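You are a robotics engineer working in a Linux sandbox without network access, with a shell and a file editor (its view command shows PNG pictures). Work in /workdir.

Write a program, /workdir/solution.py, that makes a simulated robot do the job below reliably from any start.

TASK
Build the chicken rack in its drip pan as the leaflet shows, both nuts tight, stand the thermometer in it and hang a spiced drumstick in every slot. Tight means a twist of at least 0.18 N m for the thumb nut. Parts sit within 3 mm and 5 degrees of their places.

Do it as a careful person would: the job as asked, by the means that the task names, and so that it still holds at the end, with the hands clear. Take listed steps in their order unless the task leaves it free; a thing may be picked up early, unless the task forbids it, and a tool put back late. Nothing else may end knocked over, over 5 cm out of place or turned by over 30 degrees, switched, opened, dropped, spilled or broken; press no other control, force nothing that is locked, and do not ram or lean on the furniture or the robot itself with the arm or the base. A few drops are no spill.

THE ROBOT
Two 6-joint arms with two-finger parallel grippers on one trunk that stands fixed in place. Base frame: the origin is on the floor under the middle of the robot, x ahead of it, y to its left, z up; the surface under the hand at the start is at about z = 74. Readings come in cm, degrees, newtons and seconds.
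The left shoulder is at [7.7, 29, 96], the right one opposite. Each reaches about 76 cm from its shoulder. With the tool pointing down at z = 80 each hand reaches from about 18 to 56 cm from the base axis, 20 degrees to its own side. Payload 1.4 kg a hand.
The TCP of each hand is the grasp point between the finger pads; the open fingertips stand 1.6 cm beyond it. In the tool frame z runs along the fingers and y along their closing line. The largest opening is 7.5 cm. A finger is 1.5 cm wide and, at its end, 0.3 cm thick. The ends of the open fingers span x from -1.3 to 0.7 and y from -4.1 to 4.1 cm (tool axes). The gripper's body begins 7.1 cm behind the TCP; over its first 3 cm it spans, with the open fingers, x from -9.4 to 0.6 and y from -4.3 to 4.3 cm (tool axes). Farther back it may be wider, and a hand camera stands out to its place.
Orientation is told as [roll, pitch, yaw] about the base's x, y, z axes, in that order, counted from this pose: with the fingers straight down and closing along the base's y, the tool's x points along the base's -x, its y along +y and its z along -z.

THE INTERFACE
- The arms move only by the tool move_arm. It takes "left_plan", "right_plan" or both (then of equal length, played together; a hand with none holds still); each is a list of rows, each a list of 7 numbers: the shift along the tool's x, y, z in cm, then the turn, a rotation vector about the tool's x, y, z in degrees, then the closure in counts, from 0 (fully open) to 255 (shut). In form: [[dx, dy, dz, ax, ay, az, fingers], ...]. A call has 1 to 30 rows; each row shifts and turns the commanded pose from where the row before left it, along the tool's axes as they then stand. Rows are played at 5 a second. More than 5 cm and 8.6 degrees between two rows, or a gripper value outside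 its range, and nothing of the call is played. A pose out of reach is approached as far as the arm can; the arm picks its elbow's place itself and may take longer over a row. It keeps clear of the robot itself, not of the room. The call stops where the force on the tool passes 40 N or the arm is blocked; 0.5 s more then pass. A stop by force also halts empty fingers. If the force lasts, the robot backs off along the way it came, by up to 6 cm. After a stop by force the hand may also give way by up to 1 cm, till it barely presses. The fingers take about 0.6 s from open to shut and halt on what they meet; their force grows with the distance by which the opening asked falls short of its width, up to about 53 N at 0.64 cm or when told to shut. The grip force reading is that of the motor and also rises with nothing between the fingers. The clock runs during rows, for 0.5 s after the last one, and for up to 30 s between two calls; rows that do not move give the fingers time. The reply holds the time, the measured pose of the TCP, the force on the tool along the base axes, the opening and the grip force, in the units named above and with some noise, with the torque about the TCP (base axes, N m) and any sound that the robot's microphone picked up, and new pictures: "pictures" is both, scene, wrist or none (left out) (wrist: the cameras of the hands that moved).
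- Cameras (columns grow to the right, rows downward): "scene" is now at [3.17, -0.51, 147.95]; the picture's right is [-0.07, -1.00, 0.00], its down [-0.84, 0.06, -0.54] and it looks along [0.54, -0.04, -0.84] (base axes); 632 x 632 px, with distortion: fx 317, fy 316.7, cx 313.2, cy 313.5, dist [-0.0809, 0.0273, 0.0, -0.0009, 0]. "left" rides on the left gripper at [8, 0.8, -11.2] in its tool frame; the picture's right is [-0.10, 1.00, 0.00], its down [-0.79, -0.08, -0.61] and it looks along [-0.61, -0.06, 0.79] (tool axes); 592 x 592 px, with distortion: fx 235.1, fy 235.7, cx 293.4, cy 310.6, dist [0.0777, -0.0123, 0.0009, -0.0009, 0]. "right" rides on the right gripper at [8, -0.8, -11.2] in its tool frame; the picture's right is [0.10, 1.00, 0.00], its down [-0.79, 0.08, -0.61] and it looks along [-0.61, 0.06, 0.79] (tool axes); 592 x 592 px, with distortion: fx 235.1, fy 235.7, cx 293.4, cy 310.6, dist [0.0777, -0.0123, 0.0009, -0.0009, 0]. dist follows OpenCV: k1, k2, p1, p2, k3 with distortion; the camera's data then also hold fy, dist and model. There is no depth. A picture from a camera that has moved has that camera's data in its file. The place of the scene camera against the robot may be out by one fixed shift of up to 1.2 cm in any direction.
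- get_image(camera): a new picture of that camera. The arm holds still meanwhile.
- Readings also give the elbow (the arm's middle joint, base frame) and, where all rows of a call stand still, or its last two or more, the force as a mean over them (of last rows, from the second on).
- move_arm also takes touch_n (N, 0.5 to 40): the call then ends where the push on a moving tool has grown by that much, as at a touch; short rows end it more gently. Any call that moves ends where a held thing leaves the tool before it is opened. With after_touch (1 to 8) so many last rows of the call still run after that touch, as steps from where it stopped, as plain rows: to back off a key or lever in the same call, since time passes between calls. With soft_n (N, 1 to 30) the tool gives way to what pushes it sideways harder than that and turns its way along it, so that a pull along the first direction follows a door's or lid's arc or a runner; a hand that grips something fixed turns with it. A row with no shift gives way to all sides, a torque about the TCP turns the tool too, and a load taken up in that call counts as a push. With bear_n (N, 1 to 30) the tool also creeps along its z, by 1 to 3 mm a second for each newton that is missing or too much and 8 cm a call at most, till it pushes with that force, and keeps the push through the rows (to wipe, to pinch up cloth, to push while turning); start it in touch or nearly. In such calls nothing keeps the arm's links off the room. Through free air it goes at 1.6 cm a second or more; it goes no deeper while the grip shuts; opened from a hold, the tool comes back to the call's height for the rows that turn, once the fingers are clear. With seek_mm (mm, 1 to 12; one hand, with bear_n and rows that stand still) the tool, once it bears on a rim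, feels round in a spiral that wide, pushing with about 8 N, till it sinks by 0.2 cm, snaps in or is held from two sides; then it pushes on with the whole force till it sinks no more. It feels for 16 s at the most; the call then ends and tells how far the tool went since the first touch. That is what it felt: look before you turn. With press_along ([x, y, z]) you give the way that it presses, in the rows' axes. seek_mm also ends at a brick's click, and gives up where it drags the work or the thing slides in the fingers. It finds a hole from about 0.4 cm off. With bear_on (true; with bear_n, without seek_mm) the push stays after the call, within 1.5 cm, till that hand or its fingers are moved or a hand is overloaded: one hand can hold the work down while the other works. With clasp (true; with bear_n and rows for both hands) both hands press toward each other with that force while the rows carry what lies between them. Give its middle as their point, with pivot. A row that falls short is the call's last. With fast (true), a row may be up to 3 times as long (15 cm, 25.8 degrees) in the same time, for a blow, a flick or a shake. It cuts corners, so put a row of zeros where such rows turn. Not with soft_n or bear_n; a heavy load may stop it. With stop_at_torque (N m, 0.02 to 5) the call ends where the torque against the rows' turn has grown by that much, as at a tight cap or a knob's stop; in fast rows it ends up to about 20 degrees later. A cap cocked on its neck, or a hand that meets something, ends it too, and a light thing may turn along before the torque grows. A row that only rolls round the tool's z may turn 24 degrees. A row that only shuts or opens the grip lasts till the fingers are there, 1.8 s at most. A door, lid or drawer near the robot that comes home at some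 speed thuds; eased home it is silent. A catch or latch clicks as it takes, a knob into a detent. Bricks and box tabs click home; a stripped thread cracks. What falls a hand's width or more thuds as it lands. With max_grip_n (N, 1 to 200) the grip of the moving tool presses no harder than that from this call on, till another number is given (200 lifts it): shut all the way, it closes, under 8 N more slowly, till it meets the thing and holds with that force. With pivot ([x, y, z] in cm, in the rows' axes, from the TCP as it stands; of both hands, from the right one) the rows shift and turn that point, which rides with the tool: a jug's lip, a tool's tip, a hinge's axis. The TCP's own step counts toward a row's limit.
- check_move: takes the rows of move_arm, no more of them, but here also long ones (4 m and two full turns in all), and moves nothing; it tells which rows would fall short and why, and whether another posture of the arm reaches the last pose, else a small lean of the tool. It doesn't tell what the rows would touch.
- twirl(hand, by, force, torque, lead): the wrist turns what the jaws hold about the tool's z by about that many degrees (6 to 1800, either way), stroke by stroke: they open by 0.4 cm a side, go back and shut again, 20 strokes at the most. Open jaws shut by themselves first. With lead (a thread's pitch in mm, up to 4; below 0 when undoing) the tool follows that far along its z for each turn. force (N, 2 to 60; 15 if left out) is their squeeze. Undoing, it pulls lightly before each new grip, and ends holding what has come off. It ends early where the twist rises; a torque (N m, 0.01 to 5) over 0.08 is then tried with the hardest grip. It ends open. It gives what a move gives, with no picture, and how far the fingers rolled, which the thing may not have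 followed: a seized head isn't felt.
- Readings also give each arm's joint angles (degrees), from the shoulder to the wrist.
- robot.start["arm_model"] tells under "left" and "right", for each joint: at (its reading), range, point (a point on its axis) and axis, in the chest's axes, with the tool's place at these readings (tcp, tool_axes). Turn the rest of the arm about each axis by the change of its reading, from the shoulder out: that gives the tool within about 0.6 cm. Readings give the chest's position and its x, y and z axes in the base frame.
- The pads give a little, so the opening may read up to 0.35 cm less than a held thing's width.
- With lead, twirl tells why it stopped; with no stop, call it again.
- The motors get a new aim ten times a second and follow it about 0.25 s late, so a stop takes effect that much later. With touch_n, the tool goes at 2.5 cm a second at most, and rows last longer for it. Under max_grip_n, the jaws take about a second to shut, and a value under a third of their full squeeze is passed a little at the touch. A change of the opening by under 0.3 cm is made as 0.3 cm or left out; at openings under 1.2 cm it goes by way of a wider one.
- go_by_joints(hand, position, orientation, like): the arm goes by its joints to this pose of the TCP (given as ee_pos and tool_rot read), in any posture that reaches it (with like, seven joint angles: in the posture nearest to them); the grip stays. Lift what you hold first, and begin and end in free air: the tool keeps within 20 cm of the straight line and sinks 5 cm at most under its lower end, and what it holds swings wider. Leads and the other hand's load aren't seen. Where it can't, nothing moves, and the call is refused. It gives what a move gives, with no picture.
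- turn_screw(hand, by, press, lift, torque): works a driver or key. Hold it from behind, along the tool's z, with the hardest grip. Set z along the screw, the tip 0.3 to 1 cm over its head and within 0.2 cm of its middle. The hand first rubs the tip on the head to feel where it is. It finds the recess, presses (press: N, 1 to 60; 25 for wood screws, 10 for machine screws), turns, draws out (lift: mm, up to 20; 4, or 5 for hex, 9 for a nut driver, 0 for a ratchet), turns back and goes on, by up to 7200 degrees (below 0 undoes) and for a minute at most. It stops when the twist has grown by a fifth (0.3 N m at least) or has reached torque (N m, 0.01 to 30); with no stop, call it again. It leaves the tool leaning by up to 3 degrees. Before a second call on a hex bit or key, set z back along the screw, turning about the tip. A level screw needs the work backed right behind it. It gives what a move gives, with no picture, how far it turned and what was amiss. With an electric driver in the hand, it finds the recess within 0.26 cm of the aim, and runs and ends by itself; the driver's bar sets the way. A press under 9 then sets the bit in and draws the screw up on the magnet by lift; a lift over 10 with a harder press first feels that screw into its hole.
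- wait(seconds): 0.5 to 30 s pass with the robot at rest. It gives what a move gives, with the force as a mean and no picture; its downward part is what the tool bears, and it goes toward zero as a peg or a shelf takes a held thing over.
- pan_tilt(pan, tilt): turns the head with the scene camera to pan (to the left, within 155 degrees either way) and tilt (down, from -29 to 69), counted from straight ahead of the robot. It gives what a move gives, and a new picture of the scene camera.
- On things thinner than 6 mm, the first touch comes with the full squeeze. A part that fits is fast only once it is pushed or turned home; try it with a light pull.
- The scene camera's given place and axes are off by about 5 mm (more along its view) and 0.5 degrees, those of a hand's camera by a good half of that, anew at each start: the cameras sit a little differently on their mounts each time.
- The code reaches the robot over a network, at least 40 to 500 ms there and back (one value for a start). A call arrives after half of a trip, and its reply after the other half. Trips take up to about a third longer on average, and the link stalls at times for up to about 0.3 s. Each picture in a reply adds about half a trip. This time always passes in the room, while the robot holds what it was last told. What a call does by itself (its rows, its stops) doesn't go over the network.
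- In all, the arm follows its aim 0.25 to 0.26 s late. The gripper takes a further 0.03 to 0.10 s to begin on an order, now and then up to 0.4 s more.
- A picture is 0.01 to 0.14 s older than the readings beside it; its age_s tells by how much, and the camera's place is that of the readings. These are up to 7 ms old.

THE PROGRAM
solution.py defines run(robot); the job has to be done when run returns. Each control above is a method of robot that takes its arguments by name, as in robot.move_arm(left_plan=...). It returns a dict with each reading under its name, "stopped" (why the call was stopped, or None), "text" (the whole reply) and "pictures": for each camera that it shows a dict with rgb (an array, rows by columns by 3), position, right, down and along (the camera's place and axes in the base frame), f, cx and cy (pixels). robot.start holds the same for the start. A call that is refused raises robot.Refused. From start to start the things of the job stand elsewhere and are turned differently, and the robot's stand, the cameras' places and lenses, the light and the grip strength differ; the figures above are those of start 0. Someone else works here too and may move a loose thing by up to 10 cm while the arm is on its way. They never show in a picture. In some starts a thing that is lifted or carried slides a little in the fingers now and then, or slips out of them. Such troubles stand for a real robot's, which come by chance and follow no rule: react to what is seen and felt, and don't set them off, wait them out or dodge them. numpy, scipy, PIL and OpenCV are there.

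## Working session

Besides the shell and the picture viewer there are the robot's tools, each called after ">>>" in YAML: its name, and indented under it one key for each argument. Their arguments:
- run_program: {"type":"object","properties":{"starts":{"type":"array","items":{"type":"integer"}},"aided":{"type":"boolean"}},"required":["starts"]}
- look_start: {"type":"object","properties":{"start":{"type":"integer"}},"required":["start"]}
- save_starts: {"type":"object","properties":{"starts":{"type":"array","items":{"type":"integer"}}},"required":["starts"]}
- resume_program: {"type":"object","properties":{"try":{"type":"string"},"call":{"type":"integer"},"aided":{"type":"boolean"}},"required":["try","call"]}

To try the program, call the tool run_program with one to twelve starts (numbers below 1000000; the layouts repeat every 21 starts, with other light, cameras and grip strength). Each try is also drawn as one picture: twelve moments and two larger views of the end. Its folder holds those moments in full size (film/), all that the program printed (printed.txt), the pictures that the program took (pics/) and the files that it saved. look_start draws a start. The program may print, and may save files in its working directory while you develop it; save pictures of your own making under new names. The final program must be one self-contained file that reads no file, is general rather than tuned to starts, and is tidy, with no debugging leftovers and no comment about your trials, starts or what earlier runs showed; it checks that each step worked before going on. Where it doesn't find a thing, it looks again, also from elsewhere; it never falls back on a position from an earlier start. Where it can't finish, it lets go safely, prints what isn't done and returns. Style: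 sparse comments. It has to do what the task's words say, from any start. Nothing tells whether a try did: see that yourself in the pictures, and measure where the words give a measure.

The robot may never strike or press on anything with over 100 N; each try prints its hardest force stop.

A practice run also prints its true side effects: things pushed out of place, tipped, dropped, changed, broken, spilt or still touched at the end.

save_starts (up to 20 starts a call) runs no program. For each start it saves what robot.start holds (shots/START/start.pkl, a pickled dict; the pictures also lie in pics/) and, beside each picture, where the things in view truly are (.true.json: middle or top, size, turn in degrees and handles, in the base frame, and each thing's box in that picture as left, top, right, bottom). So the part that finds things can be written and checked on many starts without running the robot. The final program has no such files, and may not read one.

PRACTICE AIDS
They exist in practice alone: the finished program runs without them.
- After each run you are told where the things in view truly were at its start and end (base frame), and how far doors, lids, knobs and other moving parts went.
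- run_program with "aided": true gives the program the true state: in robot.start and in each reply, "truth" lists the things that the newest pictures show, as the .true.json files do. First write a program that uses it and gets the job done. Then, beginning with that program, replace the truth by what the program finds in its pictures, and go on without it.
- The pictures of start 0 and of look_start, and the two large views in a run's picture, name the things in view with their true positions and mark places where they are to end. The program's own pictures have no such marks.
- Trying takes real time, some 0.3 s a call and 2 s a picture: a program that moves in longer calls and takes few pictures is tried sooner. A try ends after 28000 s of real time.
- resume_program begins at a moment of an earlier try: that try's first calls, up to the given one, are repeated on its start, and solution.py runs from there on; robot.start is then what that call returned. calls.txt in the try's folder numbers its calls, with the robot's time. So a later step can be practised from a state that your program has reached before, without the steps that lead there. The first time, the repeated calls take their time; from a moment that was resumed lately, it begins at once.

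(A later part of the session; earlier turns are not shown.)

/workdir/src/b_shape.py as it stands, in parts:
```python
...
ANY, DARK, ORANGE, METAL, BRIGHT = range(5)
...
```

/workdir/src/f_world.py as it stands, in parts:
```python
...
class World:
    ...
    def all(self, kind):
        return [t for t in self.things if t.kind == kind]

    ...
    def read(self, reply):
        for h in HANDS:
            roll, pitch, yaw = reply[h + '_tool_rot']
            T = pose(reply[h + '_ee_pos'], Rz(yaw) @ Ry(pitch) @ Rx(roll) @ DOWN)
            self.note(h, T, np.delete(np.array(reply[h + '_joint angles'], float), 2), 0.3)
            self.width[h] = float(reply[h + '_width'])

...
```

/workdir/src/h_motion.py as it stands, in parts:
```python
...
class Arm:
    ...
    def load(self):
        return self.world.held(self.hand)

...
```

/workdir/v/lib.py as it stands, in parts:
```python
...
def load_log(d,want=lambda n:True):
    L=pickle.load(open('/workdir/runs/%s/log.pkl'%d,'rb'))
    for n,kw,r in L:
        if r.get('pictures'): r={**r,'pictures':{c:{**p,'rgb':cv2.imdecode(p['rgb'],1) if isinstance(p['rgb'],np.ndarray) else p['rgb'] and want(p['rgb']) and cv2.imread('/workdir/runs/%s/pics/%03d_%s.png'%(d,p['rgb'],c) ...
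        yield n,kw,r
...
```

```bash
cd /workdir; cat v/lib.py; sed -n 1,60p src/d_arm.py; cat > v/t20.py <<'E'
import pickle,sys,numpy as np
np.set_printoptions(precision=2,suppress=True,linewidth=200)
L=pickle.load(open('/workdir/runs/%s/log.pkl'%sys.argv[1],'rb')); h=sys.argv[2]
for i in range(int(sys.argv[3]),int(sys.argv[4])+1):
    n,kw,r=L[i]
    p=kw.get(h+'_plan')
    print(i,n,'%.1f'%r.get('time',0),len(p) if p else '',np.sum(p,0)[:6] if p else '',p[-1][6] if p else '',r.get(h+'_ee_pos'),r.get(h+'_tool_rot'),r.get(h+'_force'),r.get(h+'_ft_torque'),r.get(h+'_width'),(r.get('stopped') or '')[:15])
E
v/py v/t20.py 027_start13 right 338 358; grep -h "stroke" runs/027_start1[5679]/dbg.txt | awk '$6>0' | cut -c1-150 | head -20
```

```text
import glob,pickle,json,sys,time,os
for f in sorted(glob.glob('/workdir/src/[a-z]_*.py')): exec(compile(open(f).read(),f,'exec'))
np.set_printoptions(precision=2,suppress=True,linewidth=190)
KIND={'drip pan':'pan','rack upright':'upright','cross brace':'brace','slotted rail':'rail','oven thermometer':'thermometer','spiced drumstick':'drumstick','thumb nut':'nut'}
MID={'pan':1,'upright':8.2,'brace':0,'rail':1,'thermometer':0,'drumstick':0,'nut':.9}
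def true_pose(t):
    k=KIND[t['name']]
    R=Rz(t['yaw'])@Rx(t['tilt']) if k in('drumstick','thermometer') else Rz(t['yaw']+90)
    return k,pose(np.array(t['centre'])-R[:,2]*MID[k],R)
def overlay(w,view,size=600,box=None,skip=()):
    ms=w.matches(view,skip); im=np.clip(view.rgb[...,::-1],0,255).astype(np.uint8)
    c,h=(view.size/2,view.size[0]/2) if box is None else (np.array(box[:2]),box[2])
    k=size/(2*h); M=np.array([[k,0,size/2-k*c[0]],[0,k,size/2-k*c[1]]]); im=cv2.warpAffine(im,M,(size,size),flags=cv2.INTER_CUBIC)
    for m in ms:
        m.linearise(view,np.zeros(6)); m.measure(view,np.full(len(m.points),2.))
        for p,g in zip(m.uv,m.good): cv2.circle(im,tuple(((M[:,:2]@p+M[:,2])*8).round().astype(int).tolist()),6,(0,255,0) if g else (255,0,255),-1,cv2.LINE_AA,3)
    return im if view.camera=='scene' else im[::-1,::-1].copy()
def sheet(ims,cols,out='/workdir/v/a.png'):
    H=max(i.shape[0] for i in ims);W=max(i.shape[1] for i in ims)
    ims=[cv2.copyMakeBorder(i,0,H-i.shape[0],0,W-i.shape[1],0) for i in ims]
    while len(ims)%cols: ims.append(ims[0]*0)
    cv2.imwrite(out,np.vstack([np.hstack(ims[i:i+cols]) for i in range(0,len(ims),cols)]))
def load_pic(f):
    j=json.load(open(f[:-4]+'.json')); j['rgb']=cv2.imread(f)[...,::-1]; return j
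def load_log(d,want=lambda n:True):
    L=pickle.load(open('/workdir/runs/%s/log.pkl'%d,'rb'))
    for n,kw,r in L:
        if r.get('pictures'): r={**r,'pictures':{c:{**p,'rgb':cv2.imdecode(p['rgb'],1) if isinstance(p['rgb'],np.ndarray) else p['rgb'] and want(p['rgb']) and cv2.imread('/workdir/runs/%s/pics/%03d_%s.png'%(d,p['rgb'],c))[...,::-1],'n':p['rgb']} for c,p in r['pictures'].items()}}
        yield n,kw,r
def layout(s):
    d=pickle.load(open(f'/workdir/shots/{s}/start.pkl','rb')); w=World(d)
    for t,T in zip(w.things,pickle.load(open(f'/workdir/v/w{s//10}.pkl','rb'))[s]):
        if T is not None: w.put(t,T,lying(.1,.3))
    class R: start=d
    return w,{h:Arm(R,w,h) for h in HANDS}
def surveyed(s):
    d=pickle.load(open(sorted(glob.glob(f'/workdir/runs/02[67]_start{s}/ck*.pkl'))[0],'rb'))
    class R: start=pickle.load(open('/workdir/shots/0/start.pkl','rb'))
    j=Job(R) if 'Job' in globals() else Carrier(R); w=j.world; vars(w).update(d['w'])
    for t,v in zip(w.things,d['things']): vars(t).update(v)
    b=w.one('block'); 
    if s==4: w.put(b,pose((45,-46,74)),lying(.1,.1))
    if s==0:
        for t,p in zip(w.all('nut'),((32,-38,74),(43,-47,74))): w.put(t,pose(p),lying(.1,.1))
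    if s==2: w.put(w.one('table'),pose((52.5,-2.5,74)),lying(.1,.1))
    if j.pan.local[0,0]<0: w.respin(j.pan,pose(R=Rz(180)))
    return j,w

# ---------------------------------------------------------------- the arms

UPPER, FORE, WRIST, BEND = 26.4, 25.22, 7.4, 13.77
TCP = np.array([4.4, 0, 16.65])
LIMITS = np.array([(-110, 110), (-45, 110), (24, 149), (-85, 85), (10, 170), (-115, 115)], float)
OPEN = 7.5
TIP = 1.6


def shoulder(hand):
    return np.array([6, 30 * SIDE[hand], 96.0])


def chain(hand, q):
    """The tool's pose, and a point on each joint's axis with its direction, for one posture or many."""
    s, (q1, q2, q3, q4, q5, q6) = SIDE[hand], np.moveaxis(q, -1, 0)
    A = Rz(-s * q1)
    B = A @ Ry(q2 + q3 + q4 - 180)
    R = B @ Rx(s * (q5 - 90)) @ Rz(s * q6) @ DOWN
    p1 = shoulder(hand) + 0 * A[..., 0]
    p2 = p1 + 2 * A[..., 0]
    p3 = p2 + UPPER * (A @ Ry(q2))[..., 2]
    p4 = p3 + FORE * (A @ Ry(q2 + q3 - BEND))[..., 2]
    p5 = p4 - WRIST * B[..., 2]
    T = np.zeros(R.shape[:-2] + (4, 4))
    T[..., :3, :3], T[..., :3, 3], T[..., 3, 3] = R, p5 + R @ TCP, 1
    axes = [-s * A[..., 2], A[..., 1], A[..., 1], A[..., 1], s * B[..., 0], -s * R[..., 2]]
    return T, np.stack([p1, p2, p3, p4, p5, p5], -2), np.stack(axes, -2)


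def forward(hand, q):
    return chain(hand, q)[0]


def inverse(hand, T):
    """The joint angles for one pose or many; beyond reach the elbow comes out straight."""
    s = SIDE[hand]
    x, y, z = np.moveaxis(T[..., :3, 3] - T[..., :3, :3] @ TCP - shoulder(hand), -1, 0)
    swing = np.arctan2(y, x)
    M = Rz(-np.degrees(swing)) @ T[..., :3, :3] @ DOWN
    a = np.arctan2(M[..., 0, 2], M[..., 2, 2])
    r, z = np.hypot(x, y) - 2 + WRIST * np.sin(a), z + WRIST * np.cos(a)
    elbow = np.arccos(np.clip((r * r + z * z - UPPER ** 2 - FORE ** 2) / (2 * UPPER * FORE), -1, 1))
    lean = np.arctan2(r, z) - np.arctan2(FORE * np.sin(elbow), UPPER + FORE * np.cos(elbow))
    q = [-s * swing, lean, elbow, a - lean - elbow, -s * np.arcsin(np.clip(M[..., 1, 2], -1, 1)),
         s * np.arctan2(M[..., 1, 0], M[..., 1, 1])]
    return np.degrees(np.stack(q, -1)) + [0, 0, BEND, 180 - BEND, 90, 0]


def spare(q):
    return np.minimum(q - LIMITS[:, 0], LIMITS[:, 1] - q)


def jacobian(hand, q, point):
    """Shift of a point on the tool and turn of the tool, in base axes, for a degree of each joint."""
    _, points, axes = chain(hand, q)
    return np.r_[np.radians(np.cross(axes, point - points)).T, axes.T]


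338 move_arm 671.4 1 [0. 0. 0. 0. 0. 0.] 255 [35.19, -2.1, 92.38] [-2.3, 2.0, 160.0] [0.1, 0.0, -1.1] [0.12, -0.05, -0.03] 2.75 
339 move_arm 677.7 20 [  1.22  -1.15   0.06   2.5   -4.93 232.24] 255 [35.18, -2.31, 92.17] [3.0, 0.7, -70.3] [-0.2, 0.2, 0.9] [0.08, 0.08, 0.02] 2.75 
340 move_arm 678.6 1 [0. 0. 0. 0. 0. 0.] 112 [35.08, -2.51, 91.92] [2.6, 0.3, -71.3] [1.5, 0.2, -0.2] [0.02, 0.04, 0.0] 4.25 
341 move_arm 682.9 18 [   1.45    0.73   -0.29    1.69   -1.12 -228.7 ] 112 [35.07, -2.3, 92.09] [-2.9, 0.5, 156.1] [1.7, 1.0, 0.5] [-0.04, -0.01, -0.01] 4.25 
342 move_arm 684.4 4 [-0.25 -0.32  0.47 -1.05  0.12 -2.02] 112 [35.05, -2.05, 92.07] [-2.8, 0.6, 158.4] [-0.2, 0.5, -0.3] [0.04, -0.02, -0.04] 4.25 
343 move_arm 685.9 1 [0. 0. 0. 0. 0. 0.] 255 [34.98, -2.03, 92.05] [-2.7, 0.7, 158.5] [0.1, -0.3, 0.7] [0.06, -0.04, -0.01] 2.79 
344 move_arm 689.5 20 [  1.67  -0.52  -0.13  -0.27  -1.79 230.54] 255 [35.16, -2.56, 91.75] [1.0, -3.0, 30.1] [-3.2, -2.5, -0.3] [0.02, -0.15, -0.32] 2.75 stopped in row 
345 move_arm 690.6 1 [0. 0. 0. 0. 0. 0.] 112 [35.35, -2.56, 91.85] [0.5, -3.2, 39.3] [-2.4, -1.5, 0.7] [0.03, 0.0, -0.04] 4.22 
346 move_arm 692.2 4 [ -0.27   0.36  -1.08   0.82  -1.57 -39.19] 112 [35.42, -2.19, 92.02] [-1.6, -2.3, 77.6] [1.9, 2.5, 0.6] [0.04, 0.02, -0.01] 4.22 
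347 get_image 0.0    None None None None None 
348 move_arm 694.3 4 [-0.11 -0.32  0.6  -0.57  0.94 -4.46] 112 [35.79, -2.23, 92.01] [-1.8, -2.1, 83.7] [0.2, -0.9, 0.1] [-0.02, 0.01, 0.0] 4.22 
349 move_arm 696.4 7 [ 0.04  0.52  0.03 -2.31 -0.06 -5.84] 112 [35.62, -2.16, 92.01] [-1.0, -1.6, 90.4] [0.2, 0.0, 0.3] [0.01, -0.04, 0.01] 4.22 
350 move_arm 697.9 4 [-0.21 -0.27 -0.    0.96  0.39 -4.72] 112 [35.81, -2.04, 92.02] [-1.2, -1.4, 94.4] [1.1, 0.5, -0.5] [-0.02, -0.03, 0.02] 4.25 
351 move_arm 699.4 4 [-0.13 -0.15 -0.01  0.13  0.17 -3.83] 112 [35.82, -1.88, 92.02] [-1.1, -1.2, 98.2] [0.7, 0.7, -0.1] [-0.01, -0.01, -0.01] 4.22 
352 move_arm 701.5 7 [ 0.09  0.36 -0.06 -0.95  0.85 -3.69] 112 [35.56, -2.09, 91.88] [-0.1, -0.3, 102.5] [0.9, 0.3, 0.9] [0.0, 0.01, 0.02] 4.22 
353 move_arm 702.6 1 [0. 0. 0. 0. 0. 0.] 255 [35.21, -2.17, 91.88] [0.6, -0.1, 102.2] [1.4, 0.7, 1.3] [0.07, 0.06, 0.04] 2.72 
354 move_arm 709.7 30 [ 0.82 -0.64  0.15  1.56 -1.21 60.34] 255 [35.43, -2.29, 91.74] [-0.5, -1.9, 50.6] [0.9, 1.9, 0.9] [0.08, 0.14, 1.04] 2.69 
355 move_arm 713.6 12 [-0.21 -0.03 -0.3   0.05 -0.8  16.6 ] 255 [35.84, -2.45, 91.76] [-0.2, -3.1, 33.5] [2.4, 1.5, 0.8] [0.02, 0.27, 1.04] 2.69 
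356 move_arm 714.8 1 [0. 0. 0. 0. 0. 0.] 112 [35.79, -2.42, 91.58] [-0.1, -2.9, 26.3] [1.5, 1.7, 0.4] [0.02, 0.05, 0.03] 4.22 
357 move_arm 717.7 11 [   1.2     1.37   -0.37   -1.65    0.32 -142.12] 112 [35.38, -2.19, 92.16] [-2.3, 1.1, 165.0] [0.8, 1.6, 1.2] [0.0, -0.01, -0.03] 4.22 
358 move_arm 718.6 4 [-0.33 -0.43  0.5  -0.8  -0.95 -5.74] 112 [35.41, -2.1, 92.14] [-2.4, 1.2, 165.9] [1.2, 1.2, 0.8] [0.02, -0.06, -0.02] 4.22 
 278   stroke 174 sum 2219 1 h -0.00 [ 0.87 -0.21  0.03  0.75 -2.75] [-0.7 -1.2  0.7] [-0.11, 0.03, -0.14] 2.72
 288   stroke -2 sum 2217 2 h 0.06 [ 0.01 -0.37 -0.28 -0.37  0.37] [1.1 0.4 0.1] [-0.14, 0.22, -0.06] 2.72
 301   stroke 7 sum 2270 1 h 0.05 [-0.08  0.05 -0.07 -0.38  0.6 ] [1.2 1.1 1.9] [0.12, -0.02, -0.34] 2.7
 323   stroke 11 sum 11 1 h 0.04 [-0.09  0.14 -0.08 -0.35  0.73] [-0.6  0.7  1.8] [0.12, -0.15, -0.22] 2.72
 353   stroke 12 sum 12 1 h 0.03 [ 0.08  0.03 -0.04 -0.59  0.3 ] [0.8 0.3 0.7] [0.18, -0.21, -0.28] 2.68
 376   stroke 5 sum 5 1 h 0.04 [ 0.1  -0.06 -0.06 -0.33  0.07] [0.3 1.8 2.7] [0.05, -0.04, -0.43] 2.77
 390   stroke 25 sum 76 1 h 0.08 [-0.15  0.09 -0.01 -0.18  0.21] [ 0.6 -0.2  0.7] [0.08, -0.08, -0.31] 2.68
 296   stroke 131 sum 2168 1 h 0.03 [-0.46 -0.21  0.06  0.53  0.59] [-2.2 -0.3  0.1] [0.03, -0.03, -0.15] 2.79
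 323   stroke 5 sum 5 1 h 0.02 [ 0.12  0.2   0.2  -0.36 -0.28] [1.2 1.5 2.4] [-0.01, 0.09, -0.36] 2.7
 348   stroke 34 sum 34 1 h 0.01 [ 0.1   0.03  0.01 -0.72 -0.07] [-0.3  1.7  3.9] [0.04, 0.0, -0.26] 2.79
 353   stroke -0 sum 34 2 h 0.05 [ 0.02 -0.08  0.02 -0.33  0.11] [-0.1  0.  -0.4] [0.05, -0.33, -0.04] 2.76
 365   stroke 1 sum 79 1 h 0.05 [-0.13  0.24 -0.03 -0.13  0.06] [ 1.1 -0.1  1.2] [0.15, -0.1, -0.05] 2.73
 376   stroke 1 sum 131 1 h 0.07 [ 0.07  0.12  0.    0.23 -0.28] [0.7 0.8 0.1] [0.06, 0.0, -0.07] 2.73
 386   stroke 3 sum 183 1 h 0.07 [ 0.04  0.09 -0.04 -0.31 -0.24] [0.4 1.6 2. ] [-0.02, 0.02, -0.13] 2.73
 413   stroke 2 sum 2 1 h 0.03 [ 0.18  0.08 -0.03 -0.24 -0.04] [ 1.2 -0.5  1.1] [0.09, -0.04, -0.09] 2.73
 419   stroke 23 sum 25 2 h 0.08 [ 0.13  0.3   0.01  0.25 -0.33] [0.5 0.3 0.1] [-0.04, 0.07, 0.07] 2.7
 432   stroke 3 sum 78 1 h 0.08 [ 0.07  0.09  0.02 -0.31  0.03] [-1.3 -0.1  3. ] [0.16, -0.03, -0.13] 2.73
 442   stroke 7 sum 134 1 h 0.08 [-0.15  0.13 -0.06 -0.04  0.13] [ 0.7 -0.1  1.9] [0.04, -0.01, -0.24] 2.7
 440   stroke 144 sum 2184 1 h 0.02 [ 0.02 -0.12  0.36  1.1  -0.51] [-2.  -1.4 -0.9] [0.06, 0.07, -0.27] 2.74
 467   stroke 5 sum 5 1 h -0.04 [-0.02  0.06 -0.1  -0.54 -0.07] [2.2 2.2 2.8] [-0.03, 0.0, -0.35] 2.7
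```

```bash
cd /workdir
awk '$1>=87 && $1<=205' runs/027_start12/dbg.txt | cut -c1-170
```

```text
  87 see rl inn 0.07 0.04 ra9 up9 nu3 th9 d9899989969 | pa 0.88 moved 0.02/0.0 | up 0.93 moved 0.07/0.3 [ 0.03 -0.02 -0.04]
  87   left [-0.02 -0.07 -0.03] [-0.03 -0.07 -0.05] [ 0.02 -0.05 -0.04]
  87 STEP the brace 202.2 180.2
  87 PLAN brace 0s left w 1.2 2.8 at [49. 43. 76.] q [-17.  45.  98.  15.  84. -13.] to [44. -2. 78.] q [ 42.  54.  75.  33. 104.  38.] cost 1.3 1.0 4.7
  93 see l inn 0.07 ra9 d7 | br 1.00 moved 0.03/0.0 [ 0.15 -0.05 -0.03]
  95 see l inn 0.10 ra9 d4 | br 1.00 moved 0.01/0.0 [ 0.15 -0.04 -0.03]
  98 see l inn 0.05 ra9 d3 | br 1.00 moved 0.01/0.0 [ 0.16 -0.03 -0.03]
 100 settle [-0.32 -0.05 -0.04] [0.16 0.1  0.1 ] [0.06 0.07 0.06]
 101 jaws (0, 200) 1.12 51.9
 103 see l inn 0.05 ra9 d4 | br 0.96 moved 0.03/0.3 [ 0.15 -0.02 -0.09]
 108 see lr inn 0.15 0.04 up8 ra8 up8 nu5 d8787874999 | pa 0.88 moved 0.02/0.0 | br 0.89 moved 0.05/0.3 [ 0.06 -0.02  0.03]
 111 settle [ 0.01 -0.24  0.12] [-0.29  0.07  0.04] [0.   0.07 0.09]
 113 see lr inn 0.05 0.02 up8 ra8 up8 nu4 d8887953999 | pa 0.87 moved 0.01/0.0 | br 0.91 moved 0.06/0.3 [ 0.05 -0.04  0.02]
 116 see lr inn 0.12 0.01 up8 up8 ra7 nu2 d8897798499 | pa 0.90 moved 0.01/0.0 | br 0.72 moved 0.15/0.6 [ 0.18 -0.07  0.14]
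 119 see lr inn 0.08 0.02 up9 up7 ra6 nu4 d8878984999 | pa 0.90 moved 0.01/0.0 | br 0.81 moved 0.02/0.1 [ 0.18 -0.02  0.06]
 119   over [ 0.09 -0.25 -0.12 -0.22 -0.36  0.17]
 121 settle [ 0.09 -0.25 -0.12] [ 0.08 -0.08 -0.09] [ 0.08 -0.07 -0.09]
 123 see lr inn 0.04 0.01 up9 up8 ra6 d8876884999 | pa 0.89 moved 0.01/0.0 | br 0.78 moved 0.08/0.5 [ 0.18 -0.01  0.13]
 123   over [ 0.1  -0.08 -0.15  0.08 -0.81 -0.16]
 125   down [ 0.07 -0.27 -0.11 -0.68 -0.12  0.24] [0.4 0.3 2.2]
 126   stir [ 0.25 -0.17 -0.38  0.03 -0.42  0.45] [ 1.  -2.3 -1.4]
 126   down [ 0.25 -0.17 -0.38  0.03 -0.42  0.45] [ 1.  -2.3 -1.4]
 128 see lr inn 0.13 0.01 up9 up8 ra6 d8879984999 | pa 0.84 moved 0.01/0.0 | br 0.76 moved 0.08/0.7 [0.18 0.02 0.1 ]
 128   seen [ 0.1  -0.17 -0.16  0.08  0.39  0.41]
 131 see lr inn 0.04 0.02 up9 up8 ra6 d9878984999 | pa 0.87 moved 0.01/0.0 | br 0.86 moved 0.05/0.3 [ 0.16 -0.    0.05]
 131   over [ 0.08  0.01  0.05  0.17 -0.03  0.21]
 132   down [ 0.13 -0.12 -0.12 -0.38 -0.15 -0.07] [0.4 0.8 1.8]
 133   stir [ 0.39  0.04 -0.85  0.33 -1.06  0.43] [ 1.3 -2.2 -0.9]
 133   down [ 0.39  0.04 -0.85  0.33 -1.06  0.43] [ 1.3 -2.2 -0.9]
 135 see lr inn 0.12 0.02 up9 up7 ra5 d8879883999 | pa 0.89 moved 0.01/0.0 | br 0.79 moved 0.06/0.6 [0.27 0.03 0.12]
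 135   seen [ 0.29  0.06 -0.71  0.46 -0.38  0.32]
 141 see lr inn 0.06 0.06 up6 ra7 d876867 | pa 0.87 moved 0.01/0.0 | br 0.81 moved 0.00/0.3 [ 0.18 -0.01  0.09]
 141   over [ 0.09  0.06  0.11 -0.14 -0.58  0.31]
 142   down [ 0.11 -0.08 -0.38  0.02 -0.09  0.  ] [-2.5  2.4 -0.4]
 142   down [ 0.11 -0.08 -0.38  0.02 -0.09  0.  ] [-2.5  2.4 -0.4]
 144 see lr inn 0.03 0.06 up7 ra7 d7796 | pa 0.87 moved 0.01/0.0 | br 0.78 moved 0.00/0.3 [0.17 0.02 0.08]
 144   seen [ 0.08 -0.06 -0.3  -0.01 -0.36  0.09]
 150 see lr inn 0.38 0.05 up8 ra7 d8897766 | pa 0.79 moved 0.01/0.0 | br 0.89 moved 0.15/0.3 [0.18 0.04 0.48]
 150   left [ 0.08 -0.04  0.29] [ 0.08 -0.05  0.67]
 152 see lr inn 0.03 0.01 up8 ra7 d8998866 | pa 0.82 moved 0.01/0.0 | br 0.89 moved 0.07/0.2 [0.1  0.05 0.48]
 152   left [ 0.01 -0.04  0.32] [ 0.01 -0.04  0.64]
 152 TROUBLE the brace does not sit right ['fit_brace2143', 'leave2080']
 153 STEP the brace 317.6 339.4
 153 PLAN brace 1s left w 1.2 2.8 at [44. -2. 78.] q [ 43.  52.  81.  26. 108.  37.] to [44. -2. 77.] q [ 43.  52.  80.  26. 107.  37.] cost 0.7 1.1 3.8
 158 see l inn 0.10 pa9 up9 d999778 | br 0.98 moved 0.14/0.2 [0.06 0.04 0.35]
 160 see l inn 0.06 pa9 up9 d98578 | br 0.91 moved 0.09/0.4 [0.07 0.04 0.27]
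 162 see l inn 0.06 pa9 up8 d7798 | br 0.81 moved 0.14/0.2 [0.07 0.05 0.13]
 163 jaws (0, 200) 1.12 51.5
 165 see l inn 0.09 pa9 up9 d98598 | br 0.90 moved 0.11/0.6 [ 0.06 -0.05  0.08]
 168 see lr inn 0.04 0.06 up9 up8 ra7 d976986969 | pa 0.97 moved 0.01/0.0 | br 0.83 moved 0.17/0.5 [-0.09 -0.01  0.11]
 171 see lr inn 0.02 0.02 up8 up8 ra6 d986999979 | pa 0.95 moved 0.01/0.0 | br 0.89 moved 0.02/0.2 [-0.08 -0.03  0.17]
 171   over [-0.06  0.01  0.12  0.05  0.19 -0.13]
 172   down [-0.11  0.05 -0.32 -0.08  0.05 -0.08] [-0.6  0.1  2.3]
 173   down [ 0.09 -0.13 -0.54 -0.23 -0.11 -0.08] [-3.6  2.7 -0.6]
 175 see lr inn 0.05 0.02 up9 up8 ra7 d878995869 | pa 0.97 moved 0.01/0.0 | br 0.77 moved 0.05/0.2 [-0.1  -0.02  0.1 ]
 175   seen [ 0.02 -0.13 -0.44 -0.28  0.06  0.02]
 180 see lr inn 0.01 0.08 up8 ra8 d8677 | pa 0.78 moved 0.00/0.0 | br 0.80 moved 0.02/0.3 [-0.07 -0.02  0.09]
 180   over [ 0.05 -0.12  0.15  0.12 -0.29  0.02]
 183 settle [ 0.05 -0.12  0.15] [ 0.06 -0.13  0.2 ] [ 0.05 -0.11  0.2 ] [ 0.03 -0.1   0.2 ]
 184   down [ 0.04 -0.13  0.4  -0.12 -0.52 -0.06] [-2.6  0.5  4.9]
 185   stir [-0.12 -0.05  0.37  0.04 -0.04 -0.02] [-1.2  0.8  1.1]
 186   down [ 0.02 -0.22  0.37 -0.3  -0.43 -0.24] [-1.4  0.4  6.1]
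 189 see lr inn 0.11 0.06 up8 ra7 d8687 | pa 0.84 moved 0.00/0.0 | br 0.67 moved 0.20/1.8 [-0.09  0.02  0.1 ]
 189   over [-0.19  0.06  0.21  0.15 -1.42  0.33]
 192 settle [-0.19  0.06  0.21] [-0.13 -0.17  0.09] [-0.11 -0.18  0.1 ] [ 0.   -0.    0.17]
 193   down [ 0.06 -0.01 -0.32 -0.13 -0.19 -0.04] [-1.8  1.8  0.8]
 194   down [ 0.07 -0.01 -0.38 -0.09 -0.04  0.14] [-2.4  1.9  0.2]
 196 see lr inn 0.07 0.03 up8 ra7 d7587 | pa 0.86 moved 0.01/0.0 | br 0.79 moved 0.02/0.4 [-0.04 -0.04  0.05]
 196   seen [-0.02  0.01 -0.33 -0.04 -0.33  0.24]
 202 see lr inn 0.10 0.03 up8 ra7 d999678 | pa 0.79 moved 0.01/0.0 | br 0.83 moved 0.15/1.1 [-0.05  0.03  0.26]
 202   left [ 0.07 -0.07  0.04] [ 0.06 -0.07  0.48]
 204 see lr inn 0.05 0.00 up8 ra7 d999678 | pa 0.80 moved 0.01/0.0 | br 0.82 moved 0.09/0.9 [0.04 0.02 0.25]
 204   left [ 0.16 -0.08  0.02] [ 0.15 -0.08  0.47]
 204 TROUBLE the brace does not sit right ['fit_brace2143', 'leave2080']
 205 STEP the brace 388.4 441.9
 205 PLAN brace 1s left w 1.2 2.8 at [44. -2. 77.] q [ 42.  51.  82.  23. 107.  37.] to [44. -2. 77.] q [ 43.  53.  80.  26. 107.  37.] cost 0.7 1.1 3.8
```

```bash
cd /workdir; awk '$1>=98 && $1<=214' runs/027_start11/dbg.txt | grep -v " see " | cut -c1-150; awk '$1>=205 && $1<=214' runs/027_start11/dbg.txt | grep " see " | cut -c1-170
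```

```text
  98   left [-0.03  0.02 -0.03] [-0.08  0.02 -0.02] [-0.05  0.01 -0.02]
  98 STEP the brace 206.4 190.4
  98 PLAN brace 1s left w 1.2 2.8 at [47. 43. 76.] q [-23.  36. 124. -15.  74. -21.] to [53. -3. 77.] q [ 40.  59.  71.  18. 113.  32.] cost 1.6 1.6 5
 111 settle [-0.25  0.1   0.05] [0.08 0.02 0.16] [0.06 0.   0.13]
 112 jaws (0, 200) 1.1 50.6
 130   over [-0.07 -0.13  0.12  0.14 -0.01 -0.02]
 132   down [ 0.05 -0.01 -0.51 -0.45 -0.15 -0.15] [-0.3 -0.5 -0.4]
 132   down [ 0.05 -0.01 -0.51 -0.45 -0.15 -0.15] [-0.3 -0.5 -0.4]
 134   seen [-0.01  0.04 -0.53 -0.35 -0.04 -0.17]
 140   over [ 0.2   0.18 -0.08 -0.1   0.14  0.32]
 145 settle [ 0.2   0.18 -0.08] [ 0.21 -0.04 -0.06] [ 0.21 -0.04 -0.06] [ 0.23 -0.05 -0.04] [ 0.23 -0.06 -0.02] [ 0.22 -0.04 -0.03]
 146   down [ 0.19  0.08  0.02 -0.2  -0.09  0.17] [-0.4  0.1  3.4]
 147   stir [ 0.07  0.05 -0.17 -0.42  0.07  0.04] [0.4 1.7 0. ]
 148   down [ 0.14 -0.12  0.   -0.24 -0.24 -0.24] [-1.6  1.4  1.8]
 151   over [-0.07 -0.02  0.46  0.05 -0.47  0.06]
 153   down [-0.05 -0.23  0.   -0.35 -0.17 -0.22] [-2.2  1.7  1. ]
 154   stir [-0.07 -0.05 -0.15 -0.4   0.27 -0.19] [ 2.8 -2.3 -0.5]
 155   down [-0.04 -0.08 -0.18 -0.38  0.21 -0.19] [-0.9  1.6  1.1]
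 158   over [-0.05  0.22  0.27  0.25  0.02  0.27]
 160 settle [-0.05  0.22  0.27] [0.01 0.15 0.44] [0.04 0.05 0.35]
 162   over [ 0.26 -0.01  0.33 -0.92 -0.61 -0.02]
 167 settle [ 0.26 -0.01  0.33] [ 0.27 -0.13  0.3 ] [ 0.22 -0.09  0.25] [ 0.22 -0.06  0.25] [ 0.12 -0.13  0.15] [ 0.12 -0.1   0.16]
 168   down [ 0.24 -0.18  0.08 -0.62 -0.44 -0.07] [-1.4  2.3  0.7]
 169   stir [ 0.1  -0.01 -0.04 -0.54 -0.15  0.06] [ 3.8 -1.8 -0.3]
 170   down [ 0.18  0.07  0.03 -0.34 -0.4   0.24] [-1.1  1.4  0.6]
 173   over [ 0.17  0.12  0.07 -0.04 -0.21  0.34]
 175 settle [0.17 0.12 0.07] [0.17 0.09 0.04] [0.14 0.01 0.01]
 176   down [ 0.27  0.12  0.1  -0.22 -0.44  0.31] [1.6 0.  1.6]
 177   stir [ 0.14  0.03 -0.   -0.5  -0.14  0.07] [ 2.7 -1.9  0.9]
 178   down [ 0.3  -0.09  0.14 -0.26 -0.59 -0.01] [-0.9  2.3  0.5]
 181   over [ 0.44  0.16 -0.08  0.22  0.19  0.6 ]
 186 settle [ 0.44  0.16 -0.08] [-0.39 -0.14  0.24] [-0.15 -0.15  0.21] [0.17 0.03 0.53] [ 0.18 -0.1   0.53] [ 0.17 -0.12  0.44]
 188   over [ 0.18 -0.21  0.42 -0.67  1.25 -0.01]
 193 settle [ 0.18 -0.21  0.42] [ 0.24 -0.25  0.04] [ 0.24 -0.19 -0.03] [0.48 0.33 0.21] [ 0.16 -0.14  0.19] [ 0.13 -0.1   0.16]
 195   over [ 0.22 -0.   -0.03  0.92  1.25  0.5 ]
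 200 settle [ 0.22 -0.   -0.03] [ 0.25 -0.05 -0.01] [ 0.23 -0.04 -0.02] [ 0.23 -0.03 -0.02] [ 0.22 -0.02 -0.03] [ 0.22 -0.02 -0.03]
 201   down [ 0.28 -0.41  0.92 -0.94 -0.7  -0.52] [ 2.6 -0.9  2.3]
 202   stir [-0.96  0.39 -0.35  0.79  2.52 -0.55] [-0.1  2.4  1.8]
 203   down [-0.19 -0.14 -0.32  0.09  0.51 -0.76] [-0.5  1.5  3.3]
 205   seen [-0.19 -0.09 -1.06  0.15  5.18 -0.61]
 211   left [0.25 0.45 0.65] [ 0.17 -0.19 -1.09]
 213   left [0.27 0.47 0.77] [ 0.17 -0.17 -1.16]
 213 TROUBLE the brace does not sit right ['fit_brace2143', 'leave2080']
 214 STEP the brace 278.0 421.6
 214 PLAN brace 1s left w 1.2 2.8 at [53. -3. 77.] q [ 38.  62.  64.  24. 109.  31.] to [53. -3. 77.] q [ 40.  59.  71.  18. 113.  32.] cost 1.1 1.3 4
 205 see lr inn 0.07 0.05 up8 th9 d9689 | pa 0.85 moved 0.01/0.0 | br 0.77 moved 0.31/4.6 [ 0.99 -0.12 -0.38]
 211 see lr inn 0.07 0.03 up9 th9 d6568 | pa 0.90 moved 0.00/0.0 | br 0.85 moved 0.96/3.7 [ 0.99 -0.04 -0.32]
 213 see lr inn 0.03 0.01 up8 th9 d7569 | pa 0.91 moved 0.00/0.0 | br 0.85 moved 0.03/0.5 [ 1.   -0.02 -0.3 ]
```

```bash
cd /workdir; cat v/show.py; v/py v/show.py 027_start12 480 151:pan,12,0,2:60:x 152:pan,12,0,2:60:x 151:pan,-12,0,2:60:x 203:pan,12,0,2:60:x 204:pan,12,0,2:60:x 204
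```

```text
# show.py run size call[:kind[:half]] ... : overlays of the logged world on logged pictures
exec(open('/workdir/v/lib.py').read())
def world_at(r):
    w=World(pickle.load(open('/workdir/shots/0/start.pkl','rb'))); (cam,p),=r['pictures'].items()
    things,w.x,rd=r['world'][:3]; w.q,w.side,w.width,w.head=rd
    for t,(k,par,loc) in zip(w.things,things): t.known,t.local,t.parent=k,loc,w.things[par] if isinstance(par,int) else par
    v=View(cam,p); v.readings=rd
    if len(r['world'])>3: w.mount=r['world'][3]
    return w,v
if __name__=='__main__':
    want=[a.split(':') for a in sys.argv[3:]]; size=int(sys.argv[2]); R={}; ims=[]
    for n,kw,r in load_log(sys.argv[1],lambda n:str(n) in [a[0] for a in want]):
        for p in (r.get('pictures') or {}).values(): R[p['n']]=r
    for a in want:
        w,v=world_at(R[int(a[0])]); box=None
        if len(a)>1 and a[1]:
            k=a[1].split(','); t=(w.held('left') or w.held('right')) if k[0]=='h' else k[0] if k[0] in HANDS else w.all(k[0].rstrip('0123456789'))[int(k[0][-1]) if k[0][-1].isdigit() else 0]
            box=(*v.project(apply(inv(w.camera(v.camera)[0])@w.pose(t),[float(x) for x in k[1:]] or (0,0,0))),int(a[2]) if len(a)>2 else 100)
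        ims.append(overlay(w,v,size,box,w.things if len(a)>3 else ()))
    sheet(ims,max(1,min(len(ims),1500//size)))[ WARN:0@0.459] global loadsave.cpp:275 findDecoder imread_('/workdir/runs/027_start12/pics/151_left.png'): can't open/read file: check file path/integrity
Traceback (most recent call last):
  File "/workdir/v/show.py", line 12, in <module>
    for n,kw,r in load_log(sys.argv[1],lambda n:str(n) in [a[0] for a in want]):
                  ~~~~~~~~^^^^^^^^^^^^^^^^^^^^^^^^^^^^^^^^^^^^^^^^^^^^^^^^^^^^^
  File "<string>", line 28, in load_log
TypeError: 'NoneType' object is not subscriptable
```

View /workdir/v/a.png

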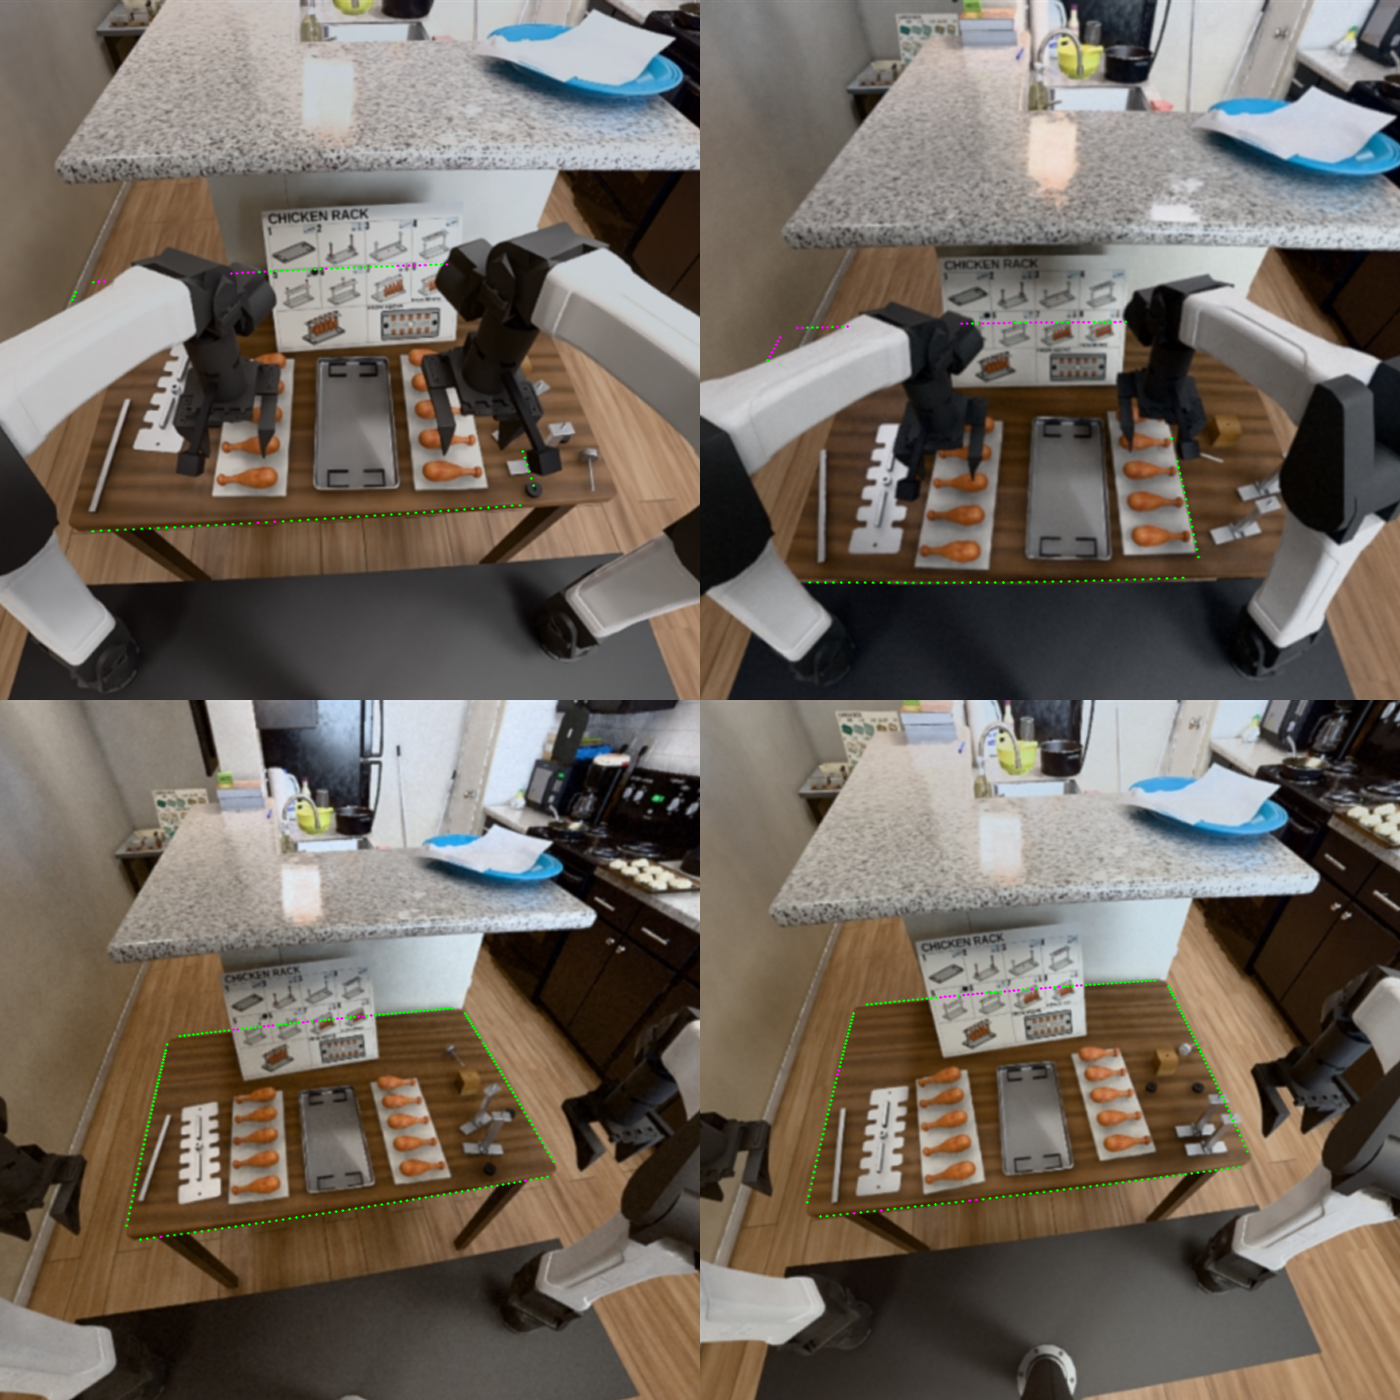

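```bash
cd /workdir; ls runs/027_start12; ls runs/027_start12/pics | grep png | tr '\n' ' ' | cut -c1-1500; df -h /workdir | tail -1; du -sh runs; cat runs/027_start12/printed.txt | head; sed -n '148,153p' runs/027_start12/calls.txt
```

```text
calls.txt
ck153.pkl
ck205.pkl
ck23.pkl
ck328.pkl
ck54.pkl
ck87.pkl
dbg.txt
film
film.png
log.pkl
pics
printed.txt
solution.py
000_left.png 000_right.png 000_scene.png 007_scene.png 010_left.png 012_left.png 015_left.png 022_right.png 026_right.png 028_right.png 031_right.png 035_right.png 038_right.png 041_right.png 045_right.png 053_right.png 054_left.png 057_right.png 058_left.png 063_right.png 064_left.png 070_right.png 071_left.png 079_right.png 081_right.png 083_right.png 087_right.png 092_right.png 093_left.png 096_right.png 097_left.png 099_right.png 100_left.png 102_right.png 103_left.png 109_right.png 110_left.png 118_left.png 120_left.png 123_left.png 129_left.png 134_left.png 135_right.png 139_left.png 140_right.png 142_left.png 143_right.png 146_left.png 147_right.png 150_left.png 151_right.png 156_left.png 157_right.png 159_left.png 160_right.png 164_left.png 165_right.png 171_left.png 172_right.png 174_left.png 175_right.png 181_left.png 182_right.png 183_left.png 184_right.png 191_left.png 193_left.png 195_left.png 198_left.png 201_left.png 202_right.png 204_left.png 205_right.png 208_left.png 209_right.png 213_left.png 215_right.png 224_left.png 225_right.png 231_left.png 232_right.png 238_left.png 239_right.png 240_left.png 241_right.png 247_left.png 249_left.png 252_left.png 255_left.png 257_left.png 258_right.png 260_left.png 261_right.png 268_left.png 269_right.png 273_left.png 274_right.png 278_left.png 279_right.png 285_left.png 286_right.png 289_left.png 290_right.png 296_left.png 297_right.png 305_left.png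 306_right.png 312_left.png 313_right.png 319_left.png 320_right.png 32
/dev/vda        252G  3.3G   78G   5% /
1.8G	runs
open: 15
148 333.3 s move_arm
149 333.8 s get_image
150 334.5 s get_image
151 335.6 s get_image
152 336.3 s get_image
153 339.4 s move_arm
```

```bash
cd /workdir; python - <<'E'
import re
s=open('v/lib.py').read()
a=s.index('def load_log'); b=s.index('def layout')
s=s[:a]+'''def load_log(d,want=lambda n:True):
    L=pickle.load(open('/workdir/runs/%s/log.pkl'%d,'rb'))
    F=sorted(glob.glob('/workdir/runs/%s/pics/*.png'%d),key=lambda f:int(os.path.basename(f).split('_')[0]))
    N=[(p['rgb'],c) for n,kw,r in L[1:] for c,p in (r.get('pictures') or {}).items()]
    F=F[-len(N):] if len(F)-3>=len(N) else F[3:]
    M={k:f for k,f in zip(N,F)}; assert all(k[1] in f for k,f in M.items())
    for n,kw,r in L:
        if r.get('pictures'): r={**r,'pictures':{c:{**p,'rgb':p['rgb'] and want(p['rgb']) and cv2.imread(M[p['rgb'],c])[...,::-1],'n':p['rgb']} for c,p in r['pictures'].items()}}
        yield n,kw,r
'''+s[b:]
open('v/lib.py','w').write(s)
E
v/py v/show.py 027_start12 480 151:pan,12,0,2:60:x 152:pan,12,0,2:60:x 151:pan,-12,0,2:60:x 203:pan,12,0,2:60:x 204:pan,12,0,2:60:x 204 && echo ok
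```

```text
ok
```

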